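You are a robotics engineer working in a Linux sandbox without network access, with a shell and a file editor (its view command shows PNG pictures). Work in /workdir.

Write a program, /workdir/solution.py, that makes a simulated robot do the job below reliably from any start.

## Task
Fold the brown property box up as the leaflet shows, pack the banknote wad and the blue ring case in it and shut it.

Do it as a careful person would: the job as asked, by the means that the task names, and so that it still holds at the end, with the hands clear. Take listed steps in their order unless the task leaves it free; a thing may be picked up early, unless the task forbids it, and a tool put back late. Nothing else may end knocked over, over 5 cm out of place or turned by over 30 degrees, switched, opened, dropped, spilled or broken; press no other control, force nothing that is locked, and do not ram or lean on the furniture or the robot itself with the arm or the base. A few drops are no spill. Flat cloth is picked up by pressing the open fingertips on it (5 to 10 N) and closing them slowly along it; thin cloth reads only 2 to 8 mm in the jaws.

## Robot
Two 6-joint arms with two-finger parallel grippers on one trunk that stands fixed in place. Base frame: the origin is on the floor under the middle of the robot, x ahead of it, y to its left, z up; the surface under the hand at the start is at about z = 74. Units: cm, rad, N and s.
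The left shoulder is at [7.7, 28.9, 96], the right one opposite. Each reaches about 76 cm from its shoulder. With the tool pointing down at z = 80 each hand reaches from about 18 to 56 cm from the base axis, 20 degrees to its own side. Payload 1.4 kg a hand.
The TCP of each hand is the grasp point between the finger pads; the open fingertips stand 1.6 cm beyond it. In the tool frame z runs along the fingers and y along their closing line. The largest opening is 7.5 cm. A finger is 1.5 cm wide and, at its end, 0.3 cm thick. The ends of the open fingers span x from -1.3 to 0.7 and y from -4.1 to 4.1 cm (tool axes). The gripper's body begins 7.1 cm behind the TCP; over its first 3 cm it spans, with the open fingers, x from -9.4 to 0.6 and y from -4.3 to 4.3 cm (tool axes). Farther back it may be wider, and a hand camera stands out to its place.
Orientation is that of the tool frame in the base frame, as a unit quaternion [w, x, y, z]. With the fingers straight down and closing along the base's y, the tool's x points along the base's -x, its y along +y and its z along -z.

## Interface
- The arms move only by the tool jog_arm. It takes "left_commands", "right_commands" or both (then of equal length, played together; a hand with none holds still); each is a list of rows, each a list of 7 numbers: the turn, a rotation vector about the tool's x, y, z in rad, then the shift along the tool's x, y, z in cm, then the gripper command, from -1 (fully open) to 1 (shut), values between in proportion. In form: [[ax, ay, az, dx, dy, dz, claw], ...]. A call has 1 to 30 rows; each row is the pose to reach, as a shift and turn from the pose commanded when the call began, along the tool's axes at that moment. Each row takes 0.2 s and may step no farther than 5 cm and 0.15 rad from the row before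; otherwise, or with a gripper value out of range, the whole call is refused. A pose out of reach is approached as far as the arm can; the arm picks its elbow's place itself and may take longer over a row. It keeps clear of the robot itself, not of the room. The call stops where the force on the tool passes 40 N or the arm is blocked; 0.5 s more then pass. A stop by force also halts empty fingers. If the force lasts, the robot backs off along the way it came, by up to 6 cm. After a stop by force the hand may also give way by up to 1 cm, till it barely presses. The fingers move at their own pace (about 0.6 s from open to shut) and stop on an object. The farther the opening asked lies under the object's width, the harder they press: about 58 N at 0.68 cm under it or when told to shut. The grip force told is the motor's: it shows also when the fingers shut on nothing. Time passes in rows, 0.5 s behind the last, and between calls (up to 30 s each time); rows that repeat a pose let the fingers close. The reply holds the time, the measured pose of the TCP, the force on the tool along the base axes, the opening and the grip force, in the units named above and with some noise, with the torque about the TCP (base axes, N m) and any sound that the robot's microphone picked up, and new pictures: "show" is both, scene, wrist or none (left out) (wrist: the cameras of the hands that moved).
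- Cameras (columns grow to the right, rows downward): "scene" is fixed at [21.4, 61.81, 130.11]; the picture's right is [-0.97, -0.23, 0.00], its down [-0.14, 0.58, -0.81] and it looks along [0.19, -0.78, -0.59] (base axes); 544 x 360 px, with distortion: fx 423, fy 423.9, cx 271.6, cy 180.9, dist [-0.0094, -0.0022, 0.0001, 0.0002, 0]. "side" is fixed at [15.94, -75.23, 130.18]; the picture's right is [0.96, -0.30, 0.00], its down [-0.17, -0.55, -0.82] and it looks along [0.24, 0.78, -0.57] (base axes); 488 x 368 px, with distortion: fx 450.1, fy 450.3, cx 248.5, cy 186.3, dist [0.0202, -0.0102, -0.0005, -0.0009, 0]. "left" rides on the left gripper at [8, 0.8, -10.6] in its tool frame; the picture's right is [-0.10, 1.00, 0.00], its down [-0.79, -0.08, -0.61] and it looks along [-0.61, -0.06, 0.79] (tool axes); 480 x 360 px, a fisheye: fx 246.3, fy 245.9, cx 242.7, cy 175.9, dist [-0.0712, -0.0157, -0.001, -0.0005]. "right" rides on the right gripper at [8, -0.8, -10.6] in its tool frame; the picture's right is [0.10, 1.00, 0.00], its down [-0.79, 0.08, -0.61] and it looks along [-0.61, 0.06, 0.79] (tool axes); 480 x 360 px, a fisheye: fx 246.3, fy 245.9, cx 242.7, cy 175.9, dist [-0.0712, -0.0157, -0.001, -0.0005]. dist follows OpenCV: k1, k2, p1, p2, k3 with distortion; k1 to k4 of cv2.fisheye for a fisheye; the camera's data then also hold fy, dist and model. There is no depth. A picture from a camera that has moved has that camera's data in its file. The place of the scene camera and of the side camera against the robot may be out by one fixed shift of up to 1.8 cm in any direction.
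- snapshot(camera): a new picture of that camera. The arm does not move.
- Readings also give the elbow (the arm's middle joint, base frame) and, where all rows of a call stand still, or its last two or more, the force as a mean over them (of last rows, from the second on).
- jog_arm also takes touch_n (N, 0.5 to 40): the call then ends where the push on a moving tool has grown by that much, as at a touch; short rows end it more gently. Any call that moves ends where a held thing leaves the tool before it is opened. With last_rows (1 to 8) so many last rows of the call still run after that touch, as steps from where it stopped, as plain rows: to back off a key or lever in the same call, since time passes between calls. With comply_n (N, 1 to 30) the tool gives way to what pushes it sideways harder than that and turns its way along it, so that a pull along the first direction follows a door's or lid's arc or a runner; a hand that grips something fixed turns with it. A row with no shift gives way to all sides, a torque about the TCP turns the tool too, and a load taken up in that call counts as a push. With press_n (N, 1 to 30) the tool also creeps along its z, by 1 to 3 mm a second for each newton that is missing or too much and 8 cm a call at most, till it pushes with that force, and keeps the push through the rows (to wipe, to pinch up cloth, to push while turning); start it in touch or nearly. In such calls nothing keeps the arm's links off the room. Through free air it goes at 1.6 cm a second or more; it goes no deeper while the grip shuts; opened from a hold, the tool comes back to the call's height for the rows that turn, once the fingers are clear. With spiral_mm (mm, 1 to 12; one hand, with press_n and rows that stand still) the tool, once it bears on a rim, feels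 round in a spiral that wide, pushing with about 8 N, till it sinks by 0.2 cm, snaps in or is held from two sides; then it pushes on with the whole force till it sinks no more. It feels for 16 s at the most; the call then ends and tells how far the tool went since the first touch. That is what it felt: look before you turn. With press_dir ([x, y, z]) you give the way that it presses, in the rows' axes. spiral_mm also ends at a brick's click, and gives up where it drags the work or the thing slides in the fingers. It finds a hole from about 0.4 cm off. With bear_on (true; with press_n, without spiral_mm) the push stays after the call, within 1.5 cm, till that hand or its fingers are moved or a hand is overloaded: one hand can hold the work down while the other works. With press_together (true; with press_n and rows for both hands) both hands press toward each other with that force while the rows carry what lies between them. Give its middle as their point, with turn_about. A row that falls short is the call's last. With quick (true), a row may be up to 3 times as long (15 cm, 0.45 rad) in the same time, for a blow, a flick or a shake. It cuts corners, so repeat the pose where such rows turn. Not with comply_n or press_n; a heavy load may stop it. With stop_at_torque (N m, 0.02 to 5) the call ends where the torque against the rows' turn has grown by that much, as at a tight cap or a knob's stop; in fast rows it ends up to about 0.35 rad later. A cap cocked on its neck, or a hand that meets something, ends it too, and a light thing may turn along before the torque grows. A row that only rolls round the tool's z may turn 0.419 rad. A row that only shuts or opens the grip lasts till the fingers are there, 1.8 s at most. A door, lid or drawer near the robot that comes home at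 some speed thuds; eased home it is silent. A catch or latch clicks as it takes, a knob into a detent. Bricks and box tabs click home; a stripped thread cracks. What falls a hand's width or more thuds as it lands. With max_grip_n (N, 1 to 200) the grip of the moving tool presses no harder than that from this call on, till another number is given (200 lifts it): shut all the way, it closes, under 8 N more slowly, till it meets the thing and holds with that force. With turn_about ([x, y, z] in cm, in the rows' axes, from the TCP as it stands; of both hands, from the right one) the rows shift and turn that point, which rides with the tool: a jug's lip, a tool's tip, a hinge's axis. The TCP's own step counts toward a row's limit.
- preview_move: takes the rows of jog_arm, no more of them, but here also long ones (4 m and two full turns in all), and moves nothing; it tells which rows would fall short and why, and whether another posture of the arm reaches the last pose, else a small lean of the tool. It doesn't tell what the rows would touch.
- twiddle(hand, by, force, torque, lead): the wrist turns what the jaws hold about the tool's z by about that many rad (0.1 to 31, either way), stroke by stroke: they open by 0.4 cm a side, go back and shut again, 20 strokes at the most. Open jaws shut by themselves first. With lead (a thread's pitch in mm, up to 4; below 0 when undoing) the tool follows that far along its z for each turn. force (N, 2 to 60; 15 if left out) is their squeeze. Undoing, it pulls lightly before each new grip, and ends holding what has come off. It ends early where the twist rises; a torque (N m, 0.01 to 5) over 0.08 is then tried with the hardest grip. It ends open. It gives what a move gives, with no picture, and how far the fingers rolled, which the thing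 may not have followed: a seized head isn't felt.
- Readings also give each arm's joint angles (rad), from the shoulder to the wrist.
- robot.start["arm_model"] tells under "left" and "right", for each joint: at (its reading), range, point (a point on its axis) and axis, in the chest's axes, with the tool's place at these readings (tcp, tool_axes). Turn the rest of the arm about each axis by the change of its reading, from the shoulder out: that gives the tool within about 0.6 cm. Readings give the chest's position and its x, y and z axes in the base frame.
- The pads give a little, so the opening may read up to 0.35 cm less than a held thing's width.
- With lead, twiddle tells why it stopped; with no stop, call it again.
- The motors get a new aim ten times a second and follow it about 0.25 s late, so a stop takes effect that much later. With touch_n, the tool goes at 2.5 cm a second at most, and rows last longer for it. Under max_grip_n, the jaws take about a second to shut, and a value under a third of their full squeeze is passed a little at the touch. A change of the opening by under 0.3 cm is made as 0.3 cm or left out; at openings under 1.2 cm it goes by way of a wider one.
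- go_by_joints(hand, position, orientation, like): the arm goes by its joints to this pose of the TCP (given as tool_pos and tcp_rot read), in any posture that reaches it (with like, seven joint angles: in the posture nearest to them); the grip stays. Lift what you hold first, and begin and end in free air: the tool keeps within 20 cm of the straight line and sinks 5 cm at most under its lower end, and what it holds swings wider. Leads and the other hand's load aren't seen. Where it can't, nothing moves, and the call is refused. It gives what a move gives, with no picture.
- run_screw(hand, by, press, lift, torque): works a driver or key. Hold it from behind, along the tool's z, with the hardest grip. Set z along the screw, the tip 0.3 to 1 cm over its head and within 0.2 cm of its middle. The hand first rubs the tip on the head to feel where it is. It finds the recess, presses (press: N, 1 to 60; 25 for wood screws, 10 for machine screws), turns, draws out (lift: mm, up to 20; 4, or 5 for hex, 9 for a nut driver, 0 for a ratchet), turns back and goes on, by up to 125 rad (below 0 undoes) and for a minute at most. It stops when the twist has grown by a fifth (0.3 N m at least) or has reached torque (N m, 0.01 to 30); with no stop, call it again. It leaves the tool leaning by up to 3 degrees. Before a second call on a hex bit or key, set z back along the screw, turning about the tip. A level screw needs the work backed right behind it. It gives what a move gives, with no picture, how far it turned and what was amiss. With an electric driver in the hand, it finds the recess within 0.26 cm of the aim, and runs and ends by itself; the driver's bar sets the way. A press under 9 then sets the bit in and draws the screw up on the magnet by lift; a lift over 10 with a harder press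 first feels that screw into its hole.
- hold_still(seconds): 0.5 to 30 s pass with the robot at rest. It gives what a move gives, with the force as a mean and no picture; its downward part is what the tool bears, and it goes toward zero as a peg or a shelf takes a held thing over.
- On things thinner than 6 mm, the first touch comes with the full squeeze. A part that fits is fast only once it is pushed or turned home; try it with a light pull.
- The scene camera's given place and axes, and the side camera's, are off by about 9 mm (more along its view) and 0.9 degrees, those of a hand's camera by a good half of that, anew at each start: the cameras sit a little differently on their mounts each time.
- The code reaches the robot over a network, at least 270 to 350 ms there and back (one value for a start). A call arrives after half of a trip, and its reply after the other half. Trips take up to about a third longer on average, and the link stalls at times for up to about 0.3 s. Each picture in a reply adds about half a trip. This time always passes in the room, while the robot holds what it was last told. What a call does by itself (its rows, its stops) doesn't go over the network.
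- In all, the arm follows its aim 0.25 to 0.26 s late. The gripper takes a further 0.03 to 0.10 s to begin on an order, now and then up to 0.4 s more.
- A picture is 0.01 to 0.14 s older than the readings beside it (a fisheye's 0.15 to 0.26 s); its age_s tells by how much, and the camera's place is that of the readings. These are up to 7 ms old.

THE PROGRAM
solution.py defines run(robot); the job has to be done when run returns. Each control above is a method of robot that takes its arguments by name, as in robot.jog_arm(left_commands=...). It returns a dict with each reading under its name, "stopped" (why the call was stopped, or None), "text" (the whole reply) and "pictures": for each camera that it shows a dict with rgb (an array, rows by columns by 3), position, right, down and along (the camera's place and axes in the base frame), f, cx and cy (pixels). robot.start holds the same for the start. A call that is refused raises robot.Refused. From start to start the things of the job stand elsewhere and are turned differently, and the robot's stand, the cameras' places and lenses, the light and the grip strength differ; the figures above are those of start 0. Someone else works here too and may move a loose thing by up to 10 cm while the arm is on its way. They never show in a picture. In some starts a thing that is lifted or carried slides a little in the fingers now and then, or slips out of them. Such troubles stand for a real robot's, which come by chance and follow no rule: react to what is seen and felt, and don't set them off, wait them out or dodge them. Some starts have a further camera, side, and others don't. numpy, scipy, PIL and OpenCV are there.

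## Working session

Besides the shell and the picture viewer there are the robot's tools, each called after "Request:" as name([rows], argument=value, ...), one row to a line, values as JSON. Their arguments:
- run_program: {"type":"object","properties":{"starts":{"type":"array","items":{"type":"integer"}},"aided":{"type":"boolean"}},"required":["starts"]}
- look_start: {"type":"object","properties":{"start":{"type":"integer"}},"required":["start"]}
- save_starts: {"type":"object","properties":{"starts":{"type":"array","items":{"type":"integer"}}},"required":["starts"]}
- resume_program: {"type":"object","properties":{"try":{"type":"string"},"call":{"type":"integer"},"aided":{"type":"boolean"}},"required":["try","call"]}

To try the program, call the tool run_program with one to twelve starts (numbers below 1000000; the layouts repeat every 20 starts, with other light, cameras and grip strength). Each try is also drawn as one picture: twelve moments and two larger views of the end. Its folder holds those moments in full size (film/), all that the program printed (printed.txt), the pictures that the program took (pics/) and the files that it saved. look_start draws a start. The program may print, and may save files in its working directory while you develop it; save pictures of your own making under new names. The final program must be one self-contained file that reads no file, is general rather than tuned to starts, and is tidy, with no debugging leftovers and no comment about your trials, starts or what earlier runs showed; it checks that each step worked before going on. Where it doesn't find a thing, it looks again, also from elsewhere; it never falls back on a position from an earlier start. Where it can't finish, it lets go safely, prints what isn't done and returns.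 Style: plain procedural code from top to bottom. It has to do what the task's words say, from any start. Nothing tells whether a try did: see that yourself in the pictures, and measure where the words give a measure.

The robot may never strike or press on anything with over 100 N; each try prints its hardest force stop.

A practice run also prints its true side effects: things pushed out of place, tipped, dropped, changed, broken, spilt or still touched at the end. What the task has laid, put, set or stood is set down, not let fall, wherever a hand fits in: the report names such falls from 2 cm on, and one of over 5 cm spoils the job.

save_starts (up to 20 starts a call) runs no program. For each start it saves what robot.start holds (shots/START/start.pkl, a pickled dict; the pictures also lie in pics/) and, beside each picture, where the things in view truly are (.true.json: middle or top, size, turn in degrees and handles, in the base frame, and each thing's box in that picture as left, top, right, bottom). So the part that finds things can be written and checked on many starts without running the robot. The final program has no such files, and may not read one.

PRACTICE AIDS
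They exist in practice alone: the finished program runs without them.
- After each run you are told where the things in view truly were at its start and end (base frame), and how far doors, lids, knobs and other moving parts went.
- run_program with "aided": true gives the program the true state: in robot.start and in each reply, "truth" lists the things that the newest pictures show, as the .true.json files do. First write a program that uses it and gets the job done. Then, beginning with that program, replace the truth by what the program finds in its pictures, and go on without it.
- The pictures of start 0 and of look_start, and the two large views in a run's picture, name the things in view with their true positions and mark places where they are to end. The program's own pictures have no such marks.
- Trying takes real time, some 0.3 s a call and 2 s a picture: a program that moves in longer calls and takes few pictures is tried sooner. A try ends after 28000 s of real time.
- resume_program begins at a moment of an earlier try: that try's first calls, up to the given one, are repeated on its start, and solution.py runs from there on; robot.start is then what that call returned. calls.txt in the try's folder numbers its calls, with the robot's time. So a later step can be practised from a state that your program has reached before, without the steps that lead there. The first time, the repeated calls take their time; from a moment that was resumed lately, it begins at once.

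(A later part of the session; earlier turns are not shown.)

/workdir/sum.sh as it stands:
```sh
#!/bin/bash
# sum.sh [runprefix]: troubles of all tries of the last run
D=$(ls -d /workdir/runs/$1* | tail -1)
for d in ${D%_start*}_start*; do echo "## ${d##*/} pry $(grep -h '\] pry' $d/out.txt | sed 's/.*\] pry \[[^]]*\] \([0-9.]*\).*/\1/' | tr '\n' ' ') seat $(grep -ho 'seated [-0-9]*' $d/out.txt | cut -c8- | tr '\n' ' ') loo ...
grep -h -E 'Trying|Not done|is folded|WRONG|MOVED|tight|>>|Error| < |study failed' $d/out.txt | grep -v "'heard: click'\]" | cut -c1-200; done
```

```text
truly, at the start (base frame, cm): brown property box middle [27.3, -19.1, 74.1], turned -101.0 degrees; banknote wad middle [36.7, 18.0, 74.9], turned 76.0 degrees; brown property box inside top [27.7, -19.1, 74.2], turned -101.0 degrees; blue ring case middle [39.6, -41.8, 75.2], turned 79.0 degrees; brown property box right inner wall middle [24.1, -35.2, 74.1], turned to -0.0 degrees (shut 90.0, open 0.0); brown property box right back ear middle [32.3, -30.7, 74.1], turned to 0.0 degrees (shut 90.0, open 0.0); brown property box right wall top middle [24.6, -32.6, 74.1], turned to -0.0 degrees (shut 90.0, open 0.0); brown property box right outer wall middle [25.2, -29.9, 74.1], turned to -0.0 degrees (shut 90.0, open 0.0); brown property box right lid wing middle [39.9, -31.4, 74.1], turned to 0.0 degrees (shut 90.0, open 0.0); brown property box right front ear middle [18.2, -27.9, 74.1], turned to -0.0 degrees (shut 90.0, open 0.0); brown property box back wall middle [34.6, -20.5, 74.1], turned to -0.0 degrees (shut 90.0, open 0.0); brown property box lid middle [41.6, -21.9, 74.1], turned to -0.0 degrees (shut 90.0, open 0.0); brown property box tuck flap middle [48.4, -23.3, 74.1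], turned to -0.0 degrees (shut 90.0, open 0.0); brown property box front wall middle [20.2, -17.6, 74.1], turned to 0.0 degrees (shut 90.0, open 0.0); brown property box left back ear middle [36.4, -10.3, 74.1], turned to 0.0 degrees (shut 90.0, open 0.0); brown property box left lid wing middle [43.7, -12.6, 74.1], turned to 0.0 degrees (shut 90.0, open 0.0)
truly, at the end (base frame, cm): brown property box inside top [41.9, 4.4, 74.2], turned -76.0 degrees; brown property box left wall top middle [39.6, 12.4, 79.1], turned to 94.1 degrees (shut 90.0, open 0.0); brown property box left outer wall middle [39.5, 12.7, 76.6], turned to 89.5 degrees (shut 90.0, open 0.0); brown property box left lid wing middle [39.7, 11.4, 77.1], turned to 103.3 degrees (shut 90.0, open 0.0); brown property box lid middle [41.5, 4.3, 78.9], turned to 91.2 degrees (shut 90.0, open 0.0); brown property box front wall middle [36.8, 3.1, 76.6], turned to 89.2 degrees (shut 90.0, open 0.0); brown property box tuck flap middle [37.0, 3.2, 76.5], turned to 88.3 degrees (shut 90.0, open 0.0); brown property box right wall top middle [43.5, -3.9, 79.1], turned to 87.9 degrees (shut 90.0, open 0.0); brown property box right outer wall middle [43.5, -4.1, 76.6], turned to 89.5 degrees (shut 90.0, open 0.0); brown property box back wall middle [46.2, 5.4, 76.6], turned to 91.3 degrees (shut 90.0, open 0.0); brown property box right inner wall middle [43.4, -3.6, 76.7], turned to 91.3 degrees (shut 90.0, open 0.0)
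truly, parts that move: brown property box right inner wall turns from 90 (shut) to 0 (open) degrees: -0 at the start, -0 to 108.8 on the way, 91.3 at the end; brown property box right back ear turns from 90 (shut) to 0 (open) degrees: 0 at the start, -14.5 to 166 on the way, 89.4 at the end; brown property box right wall top turns from 90 (shut) to 0 (open) degrees: -0 at the start, -0.3 to 89.4 on the way, 87.9 at the end; brown property box right outer wall turns from 90 (shut) to 0 (open) degrees: -0 at the start, -0.1 to 90.6 on the way, 89.5 at the end; brown property box right lid wing turns from 90 (shut) to 0 (open) degrees: 0 at the start, -0.1 to 172 on the way, 103.3 at the end; brown property box right front ear turns from 90 (shut) to 0 (open) degrees: -0 at the start, -0 to 169.2 on the way, 89.4 at the end; brown property box back wall turns from 90 (shut) to 0 (open) degrees: -0 at the start, -0 to 148.7 on the way, 91.3 at the end; brown property box lid turns from 90 (shut) to 0 (open) degrees: -0 at the start, -4.4 to 91.2 on the way, 91.2 at the end

start 25: the program ran to its end; ended at 1053 s after 481 calls; force stops 0; side effects: none; picture: runs/075_start25/film.png
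truly, at the start (base frame, cm): brown property box middle [26.4, 2.1, 74.1], turned -51.0 degrees; banknote wad middle [33.9, 26.9, 74.9], turned 117.0 degrees; brown property box inside top [26.7, 2.3, 74.2], turned -51.0 degrees; blue ring case middle [41.0, -33.2, 75.2], turned 86.0 degrees; brown property box right front ear middle [27.4, -10.5, 74.1], turned to -0.0 degrees (shut 90.0, open 0.0); brown property box right outer wall middle [33.4, -6.5, 74.1], turned to -0.0 degrees (shut 90.0, open 0.0); brown property box front wall middle [20.8, -2.5, 74.1], turned to 0.0 degrees (shut 90.0, open 0.0); brown property box right wall top middle [35.2, -8.6, 74.1], turned to -0.0 degrees (shut 90.0, open 0.0); brown property box right inner wall middle [36.8, -10.7, 74.1], turned to -0.0 degrees (shut 90.0, open 0.0); brown property box right back ear middle [38.6, -1.5, 74.1], turned to 0.0 degrees (shut 90.0, open 0.0); brown property box back wall middle [32.1, 6.7, 74.1], turned to -0.0 degrees (shut 90.0, open 0.0); brown property box left front ear middle [14.3, 5.6, 74.1], turned to -0.0 degrees (shut 90.0, open 0.0); brown property box left outer wall middle [19.4, 10.7, 74.1], turned to -0.0 degrees (shut 90.0, open 0.0); brown property box right lid wing middle [43.9, 3.9, 74.1], turned to 0.0 degrees (shut 90.0, open 0.0); brown property box left wall top middle [17.7, 12.8, 74.1], turned to -0.0 degrees (shut 90.0, open 0.0); brown property box left lid wing middle [31.8, 18.8, 74.1], turned to 0.0 degrees (shut 90.0, open 0.0)
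truly, at the end (base frame, cm): brown property box left wall top middle [39.6, 12.3, 79.1], turned to 94.8 degrees (shut 90.0, open 0.0); brown property box left outer wall middle [39.5, 12.5, 76.6], turned to 89.5 degrees (shut 90.0, open 0.0); brown property box left lid wing middle [39.8, 11.3, 77.1], turned to 103.3 degrees (shut 90.0, open 0.0); brown property box lid middle [41.5, 4.2, 78.9], turned to 91.2 degrees (shut 90.0, open 0.0); brown property box front wall middle [36.8, 3.0, 76.6], turned to 89.2 degrees (shut 90.0, open 0.0); brown property box right wall top middle [43.5, -4.0, 79.1], turned to 86.7 degrees (shut 90.0, open 0.0); brown property box right outer wall middle [43.6, -4.2, 76.6], turned to 89.5 degrees (shut 90.0, open 0.0); brown property box back wall middle [46.2, 5.3, 76.6], turned to 91.3 degrees (shut 90.0, open 0.0); brown property box right inner wall middle [43.4, -3.7, 76.7], turned to 92.5 degrees (shut 90.0, open 0.0)
truly, parts that move: brown property box right front ear turns from 90 (shut) to 0 (open) degrees: -0 at the start, -0 to 171.8 on the way, 89.4 at the end; brown property box right outer wall turns from 90 (shut) to 0 (open) degrees: -0 at the start, -0.1 to 90.7 on the way, 89.5 at the end; brown property box front wall turns from 90 (shut) to 0 (open) degrees: 0 at the start, 0 to 89.5 on the way, 89.2 at the end; brown property box right wall top turns from 90 (shut) to 0 (open) degrees: -0 at the start, -0.3 to 89.6 on the way, 86.7 at the end; brown property box right inner wall turns from 90 (shut) to 0 (open) degrees: -0 at the start, -0 to 108.7 on the way, 92.5 at the end; brown property box right back ear turns from 90 (shut) to 0 (open) degrees: 0 at the start, -15.5 to 169.3 on the way, 89.4 at the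 end; brown property box back wall turns from 90 (shut) to 0 (open) degrees: -0 at the start, -0 to 149.1 on the way, 91.3 at the end; brown property box left front ear turns from 90 (shut) to 0 (open) degrees: -0 at the start, -0 to 167.6 on the way, 89.4 at the end

start 107: the program ran to its end; ended at 1042 s after 481 calls; force stops 0; side effects: none; picture: runs/075_start107/film.png
truly, at the start (base frame, cm): brown property box middle [49.2, 9.6, 74.1], turned -112.0 degrees; banknote wad middle [53.9, 34.6, 74.9], turned 147.0 degrees; brown property box inside top [49.6, 9.4, 74.2], turned -112.0 degrees; blue ring case middle [56.7, -23.6, 75.2], turned 117.0 degrees; brown property box right inner wall middle [43.0, -5.7, 74.1], turned to -0.0 degrees (shut 90.0, open 0.0); brown property box right front ear middle [38.6, 2.7, 74.1], turned to -0.0 degrees (shut 90.0, open 0.0); brown property box right wall top middle [44.0, -3.2, 74.1], turned to -0.0 degrees (shut 90.0, open 0.0); brown property box right outer wall middle [45.0, -0.7, 74.1], turned to -0.0 degrees (shut 90.0, open 0.0); brown property box right back ear middle [51.9, -2.8, 74.1], turned to 0.0 degrees (shut 90.0, open 0.0); brown property box front wall middle [42.5, 12.4, 74.1], turned to 0.0 degrees (shut 90.0, open 0.0); brown property box right lid wing middle [59.2, -4.9, 74.1], turned to 0.0 degrees (shut 90.0, open 0.0); brown property box back wall middle [56.0, 6.8, 74.1], turned to -0.0 degrees (shut 90.0, open 0.0); brown property box lid middle [62.7, 4.0, 74.1], turned to -0.0 degrees (shut 90.0, open 0.0); brown property box left front ear middle [46.6, 22.0, 74.1], turned to -0.0 degrees (shut 90.0, open 0.0); brown property box left outer wall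 middle [53.5, 19.9, 74.1], turned to -0.0 degrees (shut 90.0, open 0.0); brown property box left back ear middle [59.8, 16.5, 74.1], turned to 0.0 degrees (shut 90.0, open 0.0)
truly, at the end (base frame, cm): brown property box left wall top middle [39.8, 12.8, 79.1], turned to 91.2 degrees (shut 90.0, open 0.0); brown property box left outer wall middle [39.8, 13.0, 76.6], turned to 89.5 degrees (shut 90.0, open 0.0); brown property box left inner wall middle [39.9, 12.5, 76.7], turned to 88.0 degrees (shut 90.0, open 0.0); brown property box left lid wing middle [40.0, 11.8, 77.1], turned to 103.3 degrees (shut 90.0, open 0.0); brown property box lid middle [41.7, 4.6, 78.9], turned to 91.1 degrees (shut 90.0, open 0.0); brown property box front wall middle [36.9, 3.6, 76.6], turned to 89.1 degrees (shut 90.0, open 0.0); brown property box right wall top middle [43.6, -3.5, 79.1], turned to 86.1 degrees (shut 90.0, open 0.0); brown property box right outer wall middle [43.6, -3.7, 76.6], turned to 89.5 degrees (shut 90.0, open 0.0); brown property box back wall middle [46.4, 5.7, 76.6], turned to 91.4 degrees (shut 90.0, open 0.0); brown property box right inner wall middle [43.5, -3.2, 76.7], turned to 93.1 degrees (shut 90.0, open 0.0); brown property box right lid wing middle [43.3, -2.5, 77.1], turned to 103.3 degrees (shut 90.0, open 0.0)
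truly, parts that move: brown property box right inner wall turns from 90 (shut) to 0 (open) degrees: -0 at the start, -0 to 121.5 on the way, 93.1 at the end; brown property box right front ear turns from 90 (shut) to 0 (open) degrees: -0 at the start, -0 to 167.1 on the way, 89.4 at the end; brown property box right wall top turns from 90 (shut) to 0 (open) degrees: -0 at the start, -0.3 to 87.6 on the way, 86.1 at the end; brown property box right outer wall turns from 90 (shut) to 0 (open) degrees: -0 at the start, -0.5 to 90.6 on the way, 89.5 at the end; brown property box right back ear turns from 90 (shut) to 0 (open) degrees: 0 at the start, -11.2 to 172 on the way, 89.4 at the end; brown property box front wall turns from 90 (shut) to 0 (open) degrees: 0 at the start, 0 to 89.5 on the way, 89.1 at the end; brown property box right lid wing turns from 90 (shut) to 0 (open) degrees: 0 at the start, -1.1 to 172 on the way, 103.3 at the end; brown property box back wall turns from 90 (shut) to 0 (open) degrees: -0 at the start, -0 to 147.3 on the way, 91.4 at the end

start 108: the program ran to its end; ended at 1017 s after 478 calls; force stops 0; side effects: none; picture: runs/075_start108/film.png
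truly, at the start (base frame, cm): brown property box middle [48.0, -9.7, 74.1], turned -95.0 degrees; banknote wad middle [48.6, 21.7, 74.9], turned -58.0 degrees; brown property box inside top [48.4, -9.7, 74.2], turned -95.0 degrees; blue ring case middle [55.2, -30.7, 75.2], turned 66.0 degrees; brown property box right inner wall middle [46.5, -26.1, 74.1], turned to -0.0 degrees (shut 90.0, open 0.0); brown property box right wall top middle [46.7, -23.4, 74.1], turned to -0.0 degrees (shut 90.0, open 0.0); brown property box right front ear middle [39.9, -19.4, 74.1], turned to -0.0 degrees (shut 90.0, open 0.0); brown property box right outer wall middle [47.0, -20.7, 74.1], turned to -0.0 degrees (shut 90.0, open 0.0)
truly, at the end (base frame, cm): brown property box left wall top middle [40.1, 12.8, 79.1], turned to 89.1 degrees (shut 90.0, open 0.0); brown property box left outer wall middle [40.0, 13.0, 76.6], turned to 89.5 degrees (shut 90.0, open 0.0); brown property box left inner wall middle [40.2, 12.5, 76.7], turned to 90.1 degrees (shut 90.0, open 0.0); brown property box left lid wing middle [40.3, 11.8, 77.1], turned to 103.3 degrees (shut 90.0, open 0.0); brown property box lid middle [41.9, 4.6, 78.9], turned to 91.2 degrees (shut 90.0, open 0.0); brown property box front wall middle [37.2, 3.5, 76.6], turned to 89.2 degrees (shut 90.0, open 0.0); brown property box tuck flap middle [37.4, 3.6, 76.5], turned to 88.3 degrees (shut 90.0, open 0.0); brown property box right wall top middle [43.8, -3.6, 79.1], turned to 85.6 degrees (shut 90.0, open 0.0); brown property box right outer wall middle [43.9, -3.8, 76.6], turned to 89.5 degrees (shut 90.0, open 0.0); brown property box right inner wall middle [43.7, -3.3, 76.7], turned to 93.5 degrees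 (shut 90.0, open 0.0); brown property box back wall middle [46.6, 5.7, 76.6], turned to 91.3 degrees (shut 90.0, open 0.0)
truly, parts that move: brown property box right inner wall turns from 90 (shut) to 0 (open) degrees: -0 at the start, -0 to 114.8 on the way, 93.5 at the end; brown property box right wall top turns from 90 (shut) to 0 (open) degrees: -0 at the start, -0.3 to 87.5 on the way, 85.6 at the end; brown property box right front ear turns from 90 (shut) to 0 (open) degrees: -0 at the start, -0 to 171.6 on the way, 89.4 at the end; brown property box right outer wall turns from 90 (shut) to 0 (open) degrees: -0 at the start, -0 to 90.6 on the way, 89.5 at the end; brown property box front wall turns from 90 (shut) to 0 (open) degrees: 0 at the start, 0 to 89.5 on the way, 89.2 at the end; brown property box left front ear turns from 90 (shut) to 0 (open) degrees: -0 at the start, -0 to 169.7 on the way, 89.4 at the end; brown property box left inner wall turns from 90 (shut) to 0 (open) degrees: -0 at the start, -0.1 to 104 on the way, 90.1 at the end; brown property box right back ear turns from 90 (shut) to 0 (open) degrees: 0 at the start, -12.4 to 165.2 on the way, 89.4 at the end

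start 30: the program ran to its end; ended at 1039 s after 492 calls; force stops 0; side effects: none; picture: runs/075_start30/film.png
truly, at the start (base frame, cm): brown property box middle [40.6, -7.8, 74.1], turned -108.0 degrees; banknote wad middle [50.8, 20.9, 74.9], turned 100.0 degrees; brown property box inside top [41.0, -7.9, 74.2], turned -108.0 degrees; blue ring case middle [49.7, -38.1, 75.2], turned 87.0 degrees; brown property box right front ear middle [30.5, -15.4, 74.1], turned to -0.0 degrees (shut 90.0, open 0.0); brown property box right outer wall middle [37.1, -18.3, 74.1], turned to -0.0 degrees (shut 90.0, open 0.0); brown property box right wall top middle [36.3, -20.9, 74.1], turned to -0.0 degrees (shut 90.0, open 0.0); brown property box right inner wall middle [35.4, -23.5, 74.1], turned to -0.0 degrees (shut 90.0, open 0.0); brown property box front wall middle [33.7, -5.5, 74.1], turned to 0.0 degrees (shut 90.0, open 0.0); brown property box right back ear middle [44.1, -19.9, 74.1], turned to 0.0 degrees (shut 90.0, open 0.0); brown property box back wall middle [47.6, -10.1, 74.1], turned to -0.0 degrees (shut 90.0, open 0.0); brown property box left front ear middle [37.0, 4.3, 74.1], turned to -0.0 degrees (shut 90.0, open 0.0); brown property box right lid wing middle [51.6, -21.5, 74.1], turned to 0.0 degrees (shut 90.0, open 0.0); brown property box left outer wall middle [44.1, 2.7, 74.1], turned to -0.0 degrees (shut 90.0, open 0.0); brown property box lid middle [54.4, -12.4, 74.1], turned to -0.0 degrees (shut 90.0, open 0.0); brown property box left wall top middle [44.9, 5.3, 74.1], turned to -0.0 degrees (shut 90.0, open 0.0)
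truly, at the end (base frame, cm): brown property box left wall top middle [39.2, 11.9, 79.1], turned to 94.1 degrees (shut 90.0, open 0.0); brown property box left outer wall middle [39.1, 12.2, 76.6], turned to 89.5 degrees (shut 90.0, open 0.0); brown property box left lid wing middle [39.3, 10.9, 77.1], turned to 103.3 degrees (shut 90.0, open 0.0); brown property box lid middle [41.1, 3.8, 78.9], turned to 91.3 degrees (shut 90.0, open 0.0); brown property box front wall middle [36.4, 2.7, 76.6], turned to 89.3 degrees (shut 90.0, open 0.0); brown property box tuck flap middle [36.6, 2.7, 76.5], turned to 88.2 degrees (shut 90.0, open 0.0); brown property box right wall top middle [43.1, -4.3, 79.1], turned to 87.4 degrees (shut 90.0, open 0.0); brown property box right outer wall middle [43.1, -4.6, 76.6], turned to 89.5 degrees (shut 90.0, open 0.0); brown property box right inner wall middle [43.0, -4.1, 76.7], turned to 91.8 degrees (shut 90.0, open 0.0)
truly, parts that move: brown property box right front ear turns from 90 (shut) to 0 (open) degrees: -0 at the start, -0 to 171.4 on the way, 89.4 at the end; brown property box right outer wall turns from 90 (shut) to 0 (open) degrees: -0 at the start, -0 to 90.6 on the way, 89.5 at the end; brown property box right wall top turns from 90 (shut) to 0 (open) degrees: -0 at the start, -0.3 to 89.4 on the way, 87.4 at the end; brown property box right inner wall turns from 90 (shut) to 0 (open) degrees: -0 at the start, -0 to 115.4 on the way, 91.8 at the end; brown property box front wall turns from 90 (shut) to 0 (open) degrees: 0 at the start, 0 to 89.5 on the way, 89.3 at the end; brown property box right back ear turns from 90 (shut) to 0 (open) degrees: 0 at the start, -13.2 to 170.8 on the way, 89.4 at the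 end; brown property box back wall turns from 90 (shut) to 0 (open) degrees: -0 at the start, -0.1 to 148 on the way, 91.2 at the end; brown property box left front ear turns from 90 (shut) to 0 (open) degrees: -0 at the start, -0 to 167.2 on the way, 89.4 at the end

start 112: the program ran to its end; ended at 1070 s after 502 calls; force stops 0; side effects: none; picture: runs/075_start112/film.png
truly, at the start (base frame, cm): brown property box middle [27.4, 13.1, 74.1], turned -84.0 degrees; banknote wad middle [36.2, 35.5, 74.9], turned 19.0 degrees; brown property box inside top [27.8, 13.1, 74.2], turned -84.0 degrees; blue ring case middle [40.3, -24.3, 75.2], turned 68.0 degrees; brown property box left back ear middle [33.5, 24.2, 74.1], turned to 0.0 degrees (shut 90.0, open 0.0); brown property box left lid wing middle [41.1, 24.2, 74.1], turned to 0.0 degrees (shut 90.0, open 0.0); brown property box left outer wall middle [26.2, 24.1, 74.1], turned to -0.0 degrees (shut 90.0, open 0.0); brown property box left wall top middle [26.0, 26.9, 74.1], turned to -0.0 degrees (shut 90.0, open 0.0); brown property box left inner wall middle [25.7, 29.5, 74.1], turned to -0.0 degrees (shut 90.0, open 0.0); brown property box back wall middle [34.8, 13.9, 74.1], turned to -0.0 degrees (shut 90.0, open 0.0); brown property box lid middle [41.9, 14.7, 74.1], turned to -0.0 degrees (shut 90.0, open 0.0); brown property box tuck flap middle [48.8, 15.4, 74.1], turned to -0.0 degrees (shut 90.0, open 0.0); brown property box left front ear middle [19.2, 22.7, 74.1], turned to -0.0 degrees (shut 90.0, open 0.0); brown property box front wall middle [20.2, 12.3, 74.1], turned to 0.0 degrees (shut 90.0, open 0.0); brown property box right lid wing middle [43.1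, 5.2, 74.1], turned to 0.0 degrees (shut 90.0, open 0.0); brown property box right back ear middle [35.7, 3.5, 74.1], turned to 0.0 degrees (shut 90.0, open 0.0)
truly, at the end (base frame, cm): brown property box left wall top middle [38.8, 12.3, 79.1], turned to 93.1 degrees (shut 90.0, open 0.0); brown property box left outer wall middle [38.8, 12.5, 76.6], turned to 89.5 degrees (shut 90.0, open 0.0); brown property box left inner wall middle [38.9, 12.0, 76.6], turned to 86.0 degrees (shut 90.0, open 0.0); brown property box left lid wing middle [39.0, 11.2, 77.1], turned to 103.3 degrees (shut 90.0, open 0.0); brown property box lid middle [40.6, 4.1, 78.9], turned to 91.5 degrees (shut 90.0, open 0.0); brown property box front wall middle [35.9, 3.0, 76.6], turned to 89.3 degrees (shut 90.0, open 0.0); brown property box tuck flap middle [36.1, 3.1, 76.5], turned to 88.0 degrees (shut 90.0, open 0.0); brown property box right wall top middle [42.4, -4.1, 79.1], turned to 85.7 degrees (shut 90.0, open 0.0); brown property box right outer wall middle [42.5, -4.3, 76.6], turned to 89.5 degrees (shut 90.0, open 0.0); brown property box right inner wall middle [42.3, -3.8, 76.7], turned to 93.4 degrees (shut 90.0, open 0.0)
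truly, parts that move: brown property box left back ear turns from 90 (shut) to 0 (open) degrees: 0 at the start, -15 to 171.6 on the way, 90 at the end; brown property box left lid wing turns from 90 (shut) to 0 (open) degrees: 0 at the start, -26.2 to 172 on the way, 103.3 at the end; brown property box left outer wall turns from 90 (shut) to 0 (open) degrees: -0 at the start, -0 to 90.6 on the way, 89.5 at the end; brown property box left wall top turns from 90 (shut) to 0 (open) degrees: -0 at the start, -0 to 103.4 on the way, 93.1 at the end; brown property box left inner wall turns from 90 (shut) to 0 (open) degrees: -0 at the start, -0 to 103 on the way, 86 at the end; brown property box back wall turns from 90 (shut) to 0 (open) degrees: -0 at the start, -0 to 149.1 on the way, 91 at the end; brown property box lid turns from 90 (shut) to 0 (open) degrees: -0 at the start, -6.3 to 91.5 on the way, 91.5 at the end; brown property box tuck flap turns from 90 (shut) to 0 (open) degrees: -0 at the start, -0.2 to 115.1 on the way, 88 at the end

start 115: the program ran to its end; ended at 1173 s after 513 calls; force stops 1, the hardest at 40 N; side effects: none; picture: runs/075_start115/film.png
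truly, at the start (base frame, cm): brown property box middle [31.6, -12.9, 74.1], turned -61.0 degrees; banknote wad middle [37.9, 12.3, 74.9], turned 8.0 degrees; brown property box inside top [31.9, -12.7, 74.2], turned -61.0 degrees; blue ring case middle [36.9, -39.9, 75.2], turned 98.0 degrees; brown property box right inner wall middle [39.5, -27.4, 74.1], turned to -0.0 degrees (shut 90.0, open 0.0); brown property box right front ear middle [30.3, -25.5, 74.1], turned to -0.0 degrees (shut 90.0, open 0.0); brown property box right wall top middle [38.2, -25.1, 74.1], turned to -0.0 degrees (shut 90.0, open 0.0); brown property box right outer wall middle [36.9, -22.7, 74.1], turned to -0.0 degrees (shut 90.0, open 0.0); brown property box right back ear middle [42.9, -18.6, 74.1], turned to 0.0 degrees (shut 90.0, open 0.0); brown property box front wall middle [25.2, -16.4, 74.1], turned to 0.0 degrees (shut 90.0, open 0.0); brown property box right lid wing middle [49.1, -14.3, 74.1], turned to 0.0 degrees (shut 90.0, open 0.0); brown property box back wall middle [38.1, -9.4, 74.1], turned to -0.0 degrees (shut 90.0, open 0.0); brown property box lid middle [44.4, -5.9, 74.1], turned to -0.0 degrees (shut 90.0, open 0.0); brown property box left front ear middle [20.3, -7.2, 74.1], turned to -0.0 degrees (shut 90.0, open 0.0); property box leaflet middle [66.3, -16.0, 87.3], turned -81.0 degrees; brown property box left outer wall middle [26.3, -3.2, 74.1], turned to -0.0 degrees (shut 90.0, open 0.0)
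truly, at the end (base frame, cm): brown property box left wall top middle [39.8, 11.8, 79.1], turned to 87.1 degrees (shut 90.0, open 0.0); brown property box left front ear middle [37.0, 11.1, 76.5], turned to 89.4 degrees (shut 90.0, open 0.0); brown property box left outer wall middle [39.7, 12.0, 76.6], turned to 89.5 degrees (shut 90.0, open 0.0); brown property box left inner wall middle [39.8, 11.5, 76.7], turned to 92.1 degrees (shut 90.0, open 0.0); brown property box left lid wing middle [40.0, 10.7, 77.1], turned to 103.3 degrees (shut 90.0, open 0.0); brown property box lid middle [41.8, 3.6, 78.9], turned to 91.0 degrees (shut 90.0, open 0.0); brown property box front wall middle [37.0, 2.4, 76.6], turned to 87.1 degrees (shut 90.0, open 0.0); brown property box tuck flap middle [37.3, 2.5, 76.5], turned to 88.5 degrees (shut 90.0, open 0.0); brown property box right wall top middle [43.9, -4.5, 79.1], turned to 85.4 degrees (shut 90.0, open 0.0); brown property box back wall middle [46.5, 4.8, 76.6], turned to 91.5 degrees (shut 90.0, open 0.0); brown property box right outer wall middle [43.9, -4.7, 76.6], turned to 89.5 degrees (shut 90.0, open 0.0); brown property box right inner wall middle [43.8, -4.2, 76.7], turned to 93.7 degrees (shut 90.0, open 0.0); property box leaflet middle [66.3, -16.0, 87.3], turned -81.0 degrees
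truly, parts that move: brown property box right inner wall turns from 90 (shut) to 0 (open) degrees: -0 at the start, -0 to 110.6 on the way, 93.7 at the end; brown property box right front ear turns from 90 (shut) to 0 (open) degrees: -0 at the start, -0 to 171.8 on the way, 89.4 at the end; brown property box right wall top turns from 90 (shut) to 0 (open) degrees: -0 at the start, -0.3 to 87.2 on the way, 85.4 at the end; brown property box right outer wall turns from 90 (shut) to 0 (open) degrees: -0 at the start, -0.1 to 90.6 on the way, 89.5 at the end; brown property box right back ear turns from 90 (shut) to 0 (open) degrees: 0 at the start, -14.7 to 172 on the way, 89.4 at the end; brown property box front wall turns from 90 (shut) to 0 (open) degrees: 0 at the start, 0 to 88.9 on the way, 87.1 at the end; brown property box right lid wing turns from 90 (shut) to 0 (open) degrees: 0 at the start, -0.2 to 172 on the way, 103.3 at the end; brown property box back wall turns from 90 (shut) to 0 (open) degrees: -0 at the start, -0.1 to 148.8 on the way, 91.5 at the end

start 116: the program ran to its end; ended at 1154 s after 532 calls; force stops 0; side effects: none; picture: runs/075_start116/film.png
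truly, at the start (base frame, cm): brown property box middle [49.6, -8.9, 74.1], turned -58.0 degrees; banknote wad middle [58.0, 23.6, 74.9], turned 155.0 degrees; brown property box inside top [50.0, -8.7, 74.2], turned -58.0 degrees; blue ring case middle [58.9, -32.4, 75.2], turned 85.0 degrees; brown property box right front ear middle [49.1, -21.5, 74.1], turned to -0.0 degrees (shut 90.0, open 0.0)
truly, at the end (base frame, cm): brown property box left wall top middle [39.6, 12.0, 79.1], turned to 86.2 degrees (shut 90.0, open 0.0); brown property box left outer wall middle [39.6, 12.2, 76.6], turned to 89.5 degrees (shut 90.0, open 0.0); brown property box left inner wall middle [39.7, 11.7, 76.7], turned to 93.0 degrees (shut 90.0, open 0.0); brown property box left lid wing middle [39.8, 11.0, 77.1], turned to 103.3 degrees (shut 90.0, open 0.0); brown property box lid middle [41.6, 3.8, 78.9], turned to 91.5 degrees (shut 90.0, open 0.0); brown property box front wall middle [36.8, 2.7, 76.6], turned to 89.3 degrees (shut 90.0, open 0.0); brown property box tuck flap middle [37.0, 2.7, 76.5], turned to 88.0 degrees (shut 90.0, open 0.0); brown property box right wall top middle [43.5, -4.3, 79.1], turned to 84.6 degrees (shut 90.0, open 0.0); brown property box right outer wall middle [43.5, -4.5, 76.6], turned to 89.5 degrees (shut 90.0, open 0.0); brown property box right inner wall middle [43.4, -4.0, 76.7], turned to 94.5 degrees (shut 90.0, open 0.0); brown property box back wall middle [46.2, 4.9, 76.6], turned to 91.0 degrees (shut 90.0, open 0.0)
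truly, parts that move: brown property box right front ear turns from 90 (shut) to 0 (open) degrees: -0 at the start, -0 to 169.2 on the way, 89.4 at the end; brown property box front wall turns from 90 (shut) to 0 (open) degrees: 0 at the start, -0.4 to 89.5 on the way, 89.3 at the end; brown property box left front ear turns from 90 (shut) to 0 (open) degrees: -0 at the start, -0 to 169 on the way, 89.4 at the end; brown property box left inner wall turns from 90 (shut) to 0 (open) degrees: -0 at the start, -0 to 126.7 on the way, 93 at the end; brown property box left wall top turns from 90 (shut) to 0 (open) degrees: -0 at the start, -0 to 90.6 on the way, 86.2 at the end; brown property box left outer wall turns from 90 (shut) to 0 (open) degrees: -0 at the start, -0 to 90.6 on the way, 89.5 at the end; brown property box left back ear turns from 90 (shut) to 0 (open) degrees: 0 at the start, -11.8 to 163.3 on the way, 89.4 at the end; brown property box right outer wall turns from 90 (shut) to 0 (open) degrees: -0 at the start, -0 to 90.6 on the way, 89.5 at the end

start 118: the program ran to its end; ended at 1290 s after 575 calls; force stops 2, the hardest at 40 N; side effects: none; picture: runs/075_start118/film.png
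truly, at the start (base frame, cm): brown property box middle [33.1, -3.2, 74.1], turned -58.0 degrees; banknote wad middle [46.9, 32.8, 74.9], turned -123.0 degrees; brown property box inside top [33.5, -3.0, 74.2], turned -58.0 degrees; blue ring case middle [42.0, -26.6, 75.2], turned 114.0 degrees; brown property box left wall top middle [25.8, 8.5, 74.1], turned to -0.0 degrees (shut 90.0, open 0.0); brown property box left inner wall middle [24.4, 10.8, 74.1], turned to -0.0 degrees (shut 90.0, open 0.0); brown property box left outer wall middle [27.2, 6.2, 74.1], turned to -0.0 degrees (shut 90.0, open 0.0); brown property box left back ear middle [33.7, 9.4, 74.1], turned to 0.0 degrees (shut 90.0, open 0.0); brown property box left front ear middle [21.5, 1.8, 74.1], turned to -0.0 degrees (shut 90.0, open 0.0); brown property box right front ear middle [32.6, -15.8, 74.1], turned to -0.0 degrees (shut 90.0, open 0.0); brown property box front wall middle [26.9, -7.1, 74.1], turned to 0.0 degrees (shut 90.0, open 0.0); brown property box right outer wall middle [39.0, -12.6, 74.1], turned to -0.0 degrees (shut 90.0, open 0.0); brown property box right wall top middle [40.5, -14.9, 74.1], turned to -0.0 degrees (shut 90.0, open 0.0); brown property box left lid wing middle [40.5, 12.7, 74.1], turned to 0.0 degrees (shut 90.0, open 0.0); brown property box right inner wall middle [41.9, -17.2, 74.1], turned to -0.0 degrees (shut 90.0, open 0.0); brown property box back wall middle [39.4, 0.7, 74.1], turned to -0.0 degrees (shut 90.0, open 0.0)
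truly, at the end (base frame, cm): brown property box left wall top middle [39.0, 12.6, 79.1], turned to 94.4 degrees (shut 90.0, open 0.0); brown property box left outer wall middle [38.9, 12.8, 76.6], turned to 89.5 degrees (shut 90.0, open 0.0); brown property box left lid wing middle [39.2, 11.5, 77.1], turned to 103.3 degrees (shut 90.0, open 0.0); brown property box lid middle [40.8, 4.4, 78.9], turned to 91.5 degrees (shut 90.0, open 0.0); brown property box front wall middle [36.0, 3.3, 76.6], turned to 89.4 degrees (shut 90.0, open 0.0); brown property box tuck flap middle [36.2, 3.3, 76.5], turned to 88.0 degrees (shut 90.0, open 0.0); brown property box right wall top middle [42.6, -3.8, 79.1], turned to 84.5 degrees (shut 90.0, open 0.0); brown property box right outer wall middle [42.7, -4.0, 76.6], turned to 89.5 degrees (shut 90.0, open 0.0); brown property box right inner wall middle [42.5, -3.5, 76.7], turned to 94.7 degrees (shut 90.0, open 0.0)
truly, parts that move: brown property box left wall top turns from 90 (shut) to 0 (open) degrees: -0 at the start, -0 to 102.2 on the way, 94.4 at the end; brown property box left inner wall turns from 90 (shut) to 0 (open) degrees: -0 at the start, -0 to 107.4 on the way, 84.8 at the end; brown property box left outer wall turns from 90 (shut) to 0 (open) degrees: -0 at the start, -0 to 90.6 on the way, 89.5 at the end; brown property box left back ear turns from 90 (shut) to 0 (open) degrees: 0 at the start, -15.2 to 172 on the way, 90 at the end; brown property box left front ear turns from 90 (shut) to 0 (open) degrees: -0 at the start, -0 to 171.9 on the way, 89.4 at the end; brown property box right front ear turns from 90 (shut) to 0 (open) degrees: -0 at the start, -0 to 167.4 on the way, 89.4 at the end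; brown property box front wall turns from 90 (shut) to 0 (open) degrees: 0 at the start, 0 to 89.5 on the way, 89.4 at the end; brown property box right outer wall turns from 90 (shut) to 0 (open) degrees: -0 at the start, -0.1 to 90.6 on the way, 89.5 at the end
```

```bash
cd /workdir; ./sum.sh | uniq | head -120
```

```text
## 075_start100 pry 22 27  seat -14 0  looks 27 minq 0.86
[290] >> ['the right forearm leant on something, up to 7 N']
[305] >> ['stopped in row 1 (right hand): the held thing left the tool; the commanded pose is now the measured one']
The box is folded, packed and shut.
## 075_start101 pry 37  seat -19 0  looks 26 minq 0.78
[10] BLANK MOVED [ 38.5   0.5 -20. ] [ 32.53   7.22 -17.17]
[10] BLANK MOVED [ 32.53   7.22 -17.17] [ 38.53  -0.42 -17.11]
[10] BLANK MOVED [ 38.53  -0.42 -17.11] [ 31.92   7.86 -16.87]
[10] BLANK MOVED [ 31.92   7.86 -16.87] [ 38.53  -0.46 -17.11]
[10] BLANK MOVED [ 38.53  -0.46 -17.11] [ 29.34   9.76 -19.27]
[13] BLANK MOVED [ 33.1    3.96 -19.15] [ 38.09   0.53 -17.64]
The box is folded, packed and shut.
## 075_start103 pry 15 37  seat -14 -14  looks 28 minq 0.84
[300] >> ['the right forearm leant on something, up to 6 N']
[315] >> ['stopped in row 1 (right hand): the held thing left the tool; the commanded pose is now the measured one']
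The box is folded, packed and shut.
## 075_start107 pry 37  seat -23 -19 -14  looks 26 minq 0.87
[312] >> ['stopped in row 7 (right hand): the held thing left the tool; the commanded pose is now the measured one']
The box is folded, packed and shut.
## 075_start108 pry 27 15  seat -19 -14  looks 27 minq 0.77
The box is folded, packed and shut.
## 075_start112 pry 18 32  seat -14 -14  looks 28 minq 0.85
The box is folded, packed and shut.
## 075_start115 pry 12 15 22 27  seat -19  looks 30 minq 0.82
[382] >> ['stopped in row 1 (right hand): the force on the tool passed its limit at 40 N (the readings are from after the stop); the commanded pose is now the measured one']
Trying to roll the left wall in: a move was cut short.
[382] play:336 < go:360 < rock_wall:1703 < <genexpr>:1718 < seat_tab:1718 < roll_side:1746
[392] see q0.87 front=89~1 back=88~1 LO=92~1 LT=107~9 LI=74~10 LFE=84~1 LBE=84~1 RFE=12~1 err [ 0.11 -0.09  0.11] LT+21 LI-19 WRONG
The box is folded, packed and shut.
## 075_start116 pry 27  seat -14 -23 -23  looks 28 minq 0.82
[190] see q0.82 back=93~1 err [-0.09  0.07  0.25] front-6 back+15 lid-7 WRONG
[349] >> ['the left forearm leant on something, up to 30 N', 'stopped in row 3 (left hand): the arm was blocked; the commanded pose is now the measured one']
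Trying to roll the left wall in: a move was cut short.
[349] play:336 < go:360 < rock_wall:1703 < <genexpr>:1718 < seat_tab:1718 < roll_side:1746
[359] see q0.87 front=90~1 back=88~1 LO=52~1 LT=47~9 LI=54~9 LFE=113~2 LBE=112~2 RFE=91~40 err [ 0.04 -0.17 -0.17] LFE+24 LBE+23 WRONG
[385] >> ['stopped in row 2 (left hand): the held thing left the tool; the commanded pose is now the measured one']
[388] >> ['the left forearm leant on something, up to 11 N']
[393] >> ['the left forearm leant on something, up to 26 N']
[394] >> ['the left forearm leant on something, up to 19 N']
[395] >> ['the left forearm leant on something, up to 16 N']
[396] >> ['the left forearm leant on something, up to 15 N']
[397] >> ['stopped in row 4 (left hand): the held thing left the tool; the commanded pose is now the measured one']
The box is folded, packed and shut.
## 075_start118 pry 22 37  seat -14 -14  looks 31 minq 0.83
[376] >> ['stopped in row 1 (right hand): the force on the tool passed its limit at 40 N (the readings are from after the stop); the commanded pose is now the measured one']
Trying to roll the left wall in: a move was cut short.
[376] play:336 < go:360 < rock_wall:1703 < <genexpr>:1718 < seat_tab:1718 < roll_side:1746
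[386] see q0.88 front=89~1 back=88~1 LO=52~1 LT=53~9 LI=56~9 LFE=96~3 LBE=119~2 RFE=94~36 err [ 0.07 -0.07  0.32] LFE+8 LBE+31 WRONG
[406] >> ['stopped in row 1 (right hand): the force on the tool passed its limit at 40 N (the readings are from after the stop); the commanded pose is now the measured one']
Trying to roll the left wall in: a move was cut short.
[406] play:336 < go:360 < rock_wall:1703 < <genexpr>:1718 < seat_tab:1718 < roll_side:1746
The box is folded, packed and shut.
## 075_start22 pry 18 18  seat -19 -14  looks 34 minq 0.49
[339] >> ['stopped in row 3 (left hand): the held thing left the tool; the commanded pose is now the measured one']
[344] >> ['stopped in row 6 (right hand): the force on the tool passed its limit at 40 N (the readings are from after the stop); the commanded pose is now the measured one']
Trying to roll the left wall in: a move was cut short.
[344] play:336 < go:360 < rock_wall:1704 < <genexpr>:1718 < seat_tab:1718 < roll_side:1746
[354] see q0.81 front=88~1 back=85~1 LO=89~1 LT=67~12 LI=64~12 LFE=84~1 LBE=85~1 RFE=96~7 err [ 0.13 -0.1   0.36] LT-7 LI-38 LW-14 WRONG
[380] >> ['stopped in row 4 (right hand): the force on the tool passed its limit at 40 N (the readings are from after the stop); the commanded pose is now the measured one']
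Trying to roll the left wall in: a move was cut short.
[380] play:336 < go:360 < rock_wall:1704 < <genexpr>:1718 < seat_tab:1718 < roll_side:1746
Trying to pack the banknote wad: it came down on something.
[448] set_down:1307 < pack:1356
[465] see q0.49 lid=60~1 err [0.22 7.72 5.67] lid+70 LW-89 WRONG
Trying to pack the banknote wad: it came down on something.
[486] set_down:1307 < pack:1356
[503] see q0.55 lid=62~1 err [ 0.99  4.51 -0.07] lid+72 LW-88 WRONG
Trying to pack the banknote wad: the left hand cannot reach [ 43. -17.  81.].
[522] commands:287 < play:311 < go:360 < carry:1277 < pack:1354
Trying to pack the banknote wad: it came down on something.
[555] set_down:1307 < pack:1356
Trying to find the banknote wad: the left hand cannot reach [ 43. -17.  81.].
[555] commands:287 < play:311 < go:360 < carry:1277 < put_aside:1320 < release:1210 < clear_hands:1926 < recover:1935
Trying to find the banknote wad: the left hand cannot reach [ 43. -17.  81.].
[555] commands:287 < play:311 < go:360 < carry:1277 < put_aside:1320 < release:1210 < clear_hands:1926 < recover:1935
Trying to find the banknote wad: the left hand cannot reach [ 43. -17.  81.].
[555] commands:287 < play:311 < go:360 < carry:1277 < put_aside:1320 < release:1210 < clear_hands:1926 < recover:1935
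Trying to find the banknote wad: the left hand cannot reach [ 43. -17.  81.].
[555] commands:287 < play:311 < go:360 < carry:1277 < put_aside:1320 < release:1210 < clear_hands:1926 < recover:1935
Trying to find the banknote wad: the left hand cannot reach [ 43. -17.  81.].
[555] commands:287 < play:311 < go:360 < carry:1277 < put_aside:1320 < release:1210 < clear_hands:1926 < recover:1935
Not done: find the banknote wad, pack the banknote wad, pack the ring case, shut the lid.
Trying to clear the hands: the left hand cannot reach [ 43. -17.  81.].
## 075_start25 pry 37  seat -14 0  looks 27 minq 0.90
The box is folded, packed and shut.
## 075_start30 pry 37  seat -19 -14  looks 26 minq 0.83
The box is folded, packed and shut.
```

```bash
cd /workdir && cat dev.py | head -80; for s in 115 118; do echo "## $s"; grep -B14 -m1 'passed its limit' runs/075_start$s/out.txt | cut -c1-200; done; echo; grep -B6 -m1 'leant' runs/075_start116/out.txt | cut -c1-200;  grep -B3 -A3 -m1 'leant' runs/075_start100/out.txt | cut -c1-200
```

```text
# offline helpers: from dev import *
import glob as _g, pickle, json, sys
exec(''.join(open(f).read() for f in sorted(_g.glob('/workdir/src/[a-y]*.py'))))
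np.set_printoptions(precision=2, suppress=True, linewidth=220)
def note(*a): print(*a)
def rep(*a): pass
class _R: pass
def boot(s=0):
    r=_R(); r.start=pickle.load(open(f'/workdir/shots/{s}/start.pkl','rb')); begin(r); return r
def margins(h,pt,opt=None,near=0):
    """joint room and clearances (arm, slab, table, hand, box)"""
    q,room=posture(h,pt); opt=opt or home(OTHER[h]);o=posture(OTHER[h],opt)[0];ob=obstacles()
    return np.r_[room,clearances(h,q,pt[2],[apply(tcp(opt),hand_points(OTHER[h],opt[2])),ob[(np.linalg.norm(ob-pt[0],axis=1)>near)&(ob[:,2]>TABLE+.5)|(np.arange(len(ob))==np.linalg.norm(ob-pt[0],axis=1).argmax())]],balls(OTHER[h],o))]
def draw(pts,fold,name=None,sc=9):
    """three orthographic views in the box frame"""
    Bi=inv(S['box']);po=panel_poses({**{k:0 for k in PANELS},**fold});ims=[]
    for a,b in ((-EY,EZ),(EX,EZ),(-EY,EX)):
        im=np.full((36*sc,52*sc,3),255,np.uint8);oy=32*sc if b is EZ else 19*sc
        px=lambda P:np.c_[26*sc+sc*P@a,oy-sc*P@b].round().astype(np.int32)
        for k,p in PANELS.items(): cv2.polylines(im,[px(apply(po[k],p[3]))],True,(0,110,170),1,cv2.LINE_AA)
        for h,pt in pts.items():
            col=(200,0,0) if h=='left' else (0,130,0)
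            for pc in hand_pieces(h,pt[2]): cv2.polylines(im,[cv2.convexHull(px(apply(Bi@tcp(pt),pc)))],True,col,1,cv2.LINE_AA)
            for x in np.c_[balls(h,posture(h,pt)[0])][9:13]: cv2.circle(im,tuple(map(int,px(apply(Bi,x[None,:3]))[0])),int(x[3]*sc),col,1,cv2.LINE_AA)
        if a is EX: cv2.polylines(im,[cv2.convexHull(px(apply(Bi,corners((0,16.7),(0,),(79.8,86.1)))))],True,(0,0,0),1)
        ims.append(im)
    o=np.hstack(ims)
    if name: cv2.imwrite(name,o)
    return o
def load_run(run):
    """the pictures of a dev run as (view, state, truth, file)"""
    S['balance']={};L=pickle.load(open(run+'/log.pkl','rb'));fs=sorted(f for f in _g.glob(run+'/pics/*.png') if '/000_' not in f);out=[]
    es=[(e,n) for e in L for n in sorted(e['pics'])]
    for (e,n),f in zip(es,fs[len(fs)-len(es):]):
        assert f.endswith(n+'.png'),(f,n)
        st=pickle.loads(e['S']);S.update(st);S.setdefault('balance',{});c=json.load(open(f[:-3]+'json'));c['rgb']=cv2.imread(f)[...,::-1]
        out.append((make_view(n,c),st,{t['name']:t for t in e.get('truth') or []},f))
    return out
def true_place(T):
    b=T['brown property box'];c=np.array(b['centre'][:2]);a=b['yaw']+90
    l,r=T.get('brown property box left outer wall'),T.get('brown property box right outer wall')
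    if l and r: d=np.array(l['pivot'])-r['pivot'];a=np.clip(np.degrees(np.arctan2(-d[0],d[1])),a-.5,a+.5)
    return np.r_[c,a]
exec(open('/workdir/src/z_dbg.py').read().split('def print')[0].replace('OUT = io','_OUT = io'))
def groups(run):
    """lists of pictures taken together: (views, state, truth, files)"""
    import glob
    run=sorted(glob.glob(f'/workdir/runs/{run}*'))[-1];out=[];last=None
    for v,st,T,f in load_run(run):
        t=st['now']['t']
        if t!=last: out.append(([],st,{},[]))
        out[-1][0].append(v);out[-1][2].update(T);out[-1][3].append(f);last=t
    return out
def overlay(view,shape,state,col=(0,255,0),im=None):
    im=np.ascontiguousarray(view['rgb'][...,::-1].astype(np.uint8)) if im is None else im
    for p in sight(view,view['pose'],shape,state)[1]: cv2.circle(im,tuple((p*4).round().astype(int)),4,col,-1,cv2.LINE_AA,2)
    return im
def tile(ims,cols,name='m.png',sc=1):
    H=max(i.shape[0] for i in ims);W=max(i.shape[1] for i in ims);M=np.zeros((-(-len(ims)//cols)*H,cols*W,3),np.uint8)
    for k,i in enumerate(ims): M[k//cols*H:k//cols*H+i.shape[0],k%cols*W:k%cols*W+i.shape[1]]=i
    cv2.imwrite(name,cv2.resize(M,None,fx=sc,fy=sc,interpolation=cv2.INTER_AREA))
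def revive(v):
    c=json.load(open(v['file'][:-3]+'json'));c['rgb']=cv2.imread(v['file'])[...,::-1]
    return {**make_view(v['name'],c),**v}
def find_case(f):
    views,st,T=pickle.load(open(f,'rb'));S.clear();S.update(st);return [revive(v) for v in views],T
## 115
[353] seated -19 
[359] see q0.92 back=88~1 err [ 0.06  0.05 -0.05] 
[359] == before roll_side_l back=87.9 lid=-1.5 RT=85.5 RW=-0.2
[361] pinched RO=89.4 | r tip [-4.87 -4.    2.45] err [ 0.04 -0.   -0.02] gap 0.16
[368] see q0.89 front=88~1 back=89~1 err [0.18 0.04 0.38] 
[373] up box [37.4, -1.1, 74.1] y0 t0 LI=5.4 LO=89.3 LT=6.1 | l tip [-1.63  9.45  5.36] err [-0.13  0.15 -0.09] gap 5.42
[374] f [-1.5  8.   5.4] err [ 0.   0.3 -0.1] g5.42 F[ 1. -4. -1.] LI=12.5 LO=90.6 LT=17.4
[375] f [-1.5  7.3  5. ] err [ 0.2 -0.   0.2] g5.12 F[ 0. -3. -2.] LT=40.1
[376] f [-1.5  7.   4.5] err [ 0.2 -0.2  0.2] g4.52 F[ 0. -2. -2.] LT=62.4
[377] f [-1.5  7.   3.9] err [ 0.3 -0.   0.3] g4.11 F[ 1. -3. -6.] box [37.5, -1.2, 74.1] y0 t0 LI=11.5 LO=88.7 LT=83 LW=-0.7 lid=-2.6
[378] f [-1.5  7.   3.3] err [ 0.2 -0.2  0.2] g3.43 F[-0. -1. -3.] LI=10 LO=90.5 LT=101 LW=-1.7
[379] f [-1.5  7.3  2.7] err [ 0.1 -0.2  0.1] g2.76 F[-0. -1. -3.] LBE=93.3 LI=30.4 LT=103
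[380] f [-1.5  7.6  2.2] err [-0.1 -0.2 -0.1] g2.24 F[-0.  0. -1.] LBE=92.2 LI=48.9
[380] rolled  | l tip [-1.56  7.42  2.01] err [ 0.68 -0.35  0.5 ] gap 2.24
[382] >> ['stopped in row 1 (right hand): the force on the tool passed its limit at 40 N (the readings are from after the stop); the commanded pose is now the measured one']
## 118
[347] seated -14 
[353] see q0.90 back=87~1 err [ 0.15  0.03 -0.31] 
[353] == before roll_side_l back=87.9 lid=-1.5 RT=84.6
[355] pinched box [36.8, -0.3, 74.1] y0 t0 RI=94.5 RO=89.4 | r tip [-4.97 -3.97  2.46] err [-0.08  0.03 -0.01] gap 0.15
[362] see q0.90 front=88~1 back=89~1 err [ 0.18 -0.03  0.61] 
[367] up box [36.8, -0.3, 74.2] y0 t1 LI=5.3 LO=90.3 LT=6 | l tip [-1.6   9.38  5.27] err [-0.1   0.08 -0.18] gap 5.28
[368] f [-1.5  8.   5.4] err [-0.1  0.2 -0.1] g5.28 F[-0. -1. -0.] LI=12.6 LT=20.3
[369] f [-1.5  7.3  5. ] err [ 0.2 -0.1  0.2] g4.98 F[-0. -1. -1.] box [36.8, -0.4, 74.1] y0 t1 LT=40.9
[370] f [-1.5  7.   4.5] err [ 0.2 -0.1  0.2] g4.68 F[ 0. -2. -2.] box [36.8, -0.4, 74.1] y0 t0 LT=60.9
[371] f [-1.5  7.   3.9] err [ 0.7 -0.2  0.4] g3.87 F[-0. -1. -3.] LI=10.8 LT=80.2 lid=-3.5
[372] f [-1.5  7.   3.3] err [ 0.3 -0.2 -0. ] g3.46 F[-1. -0. -1.] LT=102 lid=-2.6
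[373] f [-1.5  7.3  2.7] err [-0.3  0.  -0.3] g2.85 F[-1. -0. -0.] box [36.9, -0.4, 74.1] y-1 t0 LBE=89.3 LFE=89.3 LI=40.8 LO=88.7 LT=99.3 LW=3.2 lid=-1.5
[374] f [-1.5  7.6  2.2] err [-0.2 -0.1  0.1] g1.97 F[-0.  0. -1.] LI=54 LT=101
[374] rolled  | l tip [-1.71  7.53  2.21] err [ 0.55 -0.29  0.34] gap 1.97
[376] >> ['stopped in row 1 (right hand): the force on the tool passed its limit at 40 N (the readings are from after the stop); the commanded pose is now the measured one']

[343] f [-1.5  7.3  2.7] err [ 1.3 -0.1  0.8] g2.79 F[-3. -4. -7.] box [43.6, -1.4, 74.1] y-5 t0 LI=76.9 LO=85.9
[344] f [-1.5  7.3  2.7] err [ 1.3 -0.   0.8] g2.79 F[-3. -4. -7.] 
[345] f [-1.5  7.3  2.7] err [ 1.3 -0.   0.8] g2.79 F[-3. -4. -8.] 
[346] f [-1.5  7.3  2.7] err [1.4 0.  0.8] g2.79 F[-3. -3. -7.] LI=78.9
[347] f [-1.5  7.6  2.2] err [-0.7 -0.7 -0.7] g2.22 F[-2. -2. -4.] box [43.5, -1.3, 74.1] y-4 t0 LFE=91.1 LO=89.7 LT=77.8
[347] rolled  | l tip [-2.16  6.92  1.44] err [ 2.74 -0.34  1.37] gap 2.22
[349] >> ['the left forearm leant on something, up to 30 N', 'stopped in row 3 (left hand): the arm was blocked; the commanded pose is now the measured one']
[282] see q0.92 RFE=92~1 err [ 0.26  0.21 -0.31] 
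[282] == before roll_side_r box [37.2, -0.8, 74.1] y0 t0 RFE=92
[288] see q0.92 front=89~1 back=78~1 err [0.33 0.21 0.34] 
[290] >> ['the right forearm leant on something, up to 7 N']
[290] nudged box [37.3, -0.8, 74.1] y0 t0 back=91.5 front=87.8 | r tip [ 5.4  -6.49  3.95] err [ 0.1   0.01 -0.05] gap 0.0
[291] left back=80.5
[296] up box [37.3, -0.7, 74.1] y0 t0 RI=5.3 RO=90.5 RT=6.1 | r tip [-1.55 -9.35  5.36] err [-0.05 -0.05 -0.09] gap 5.27
```

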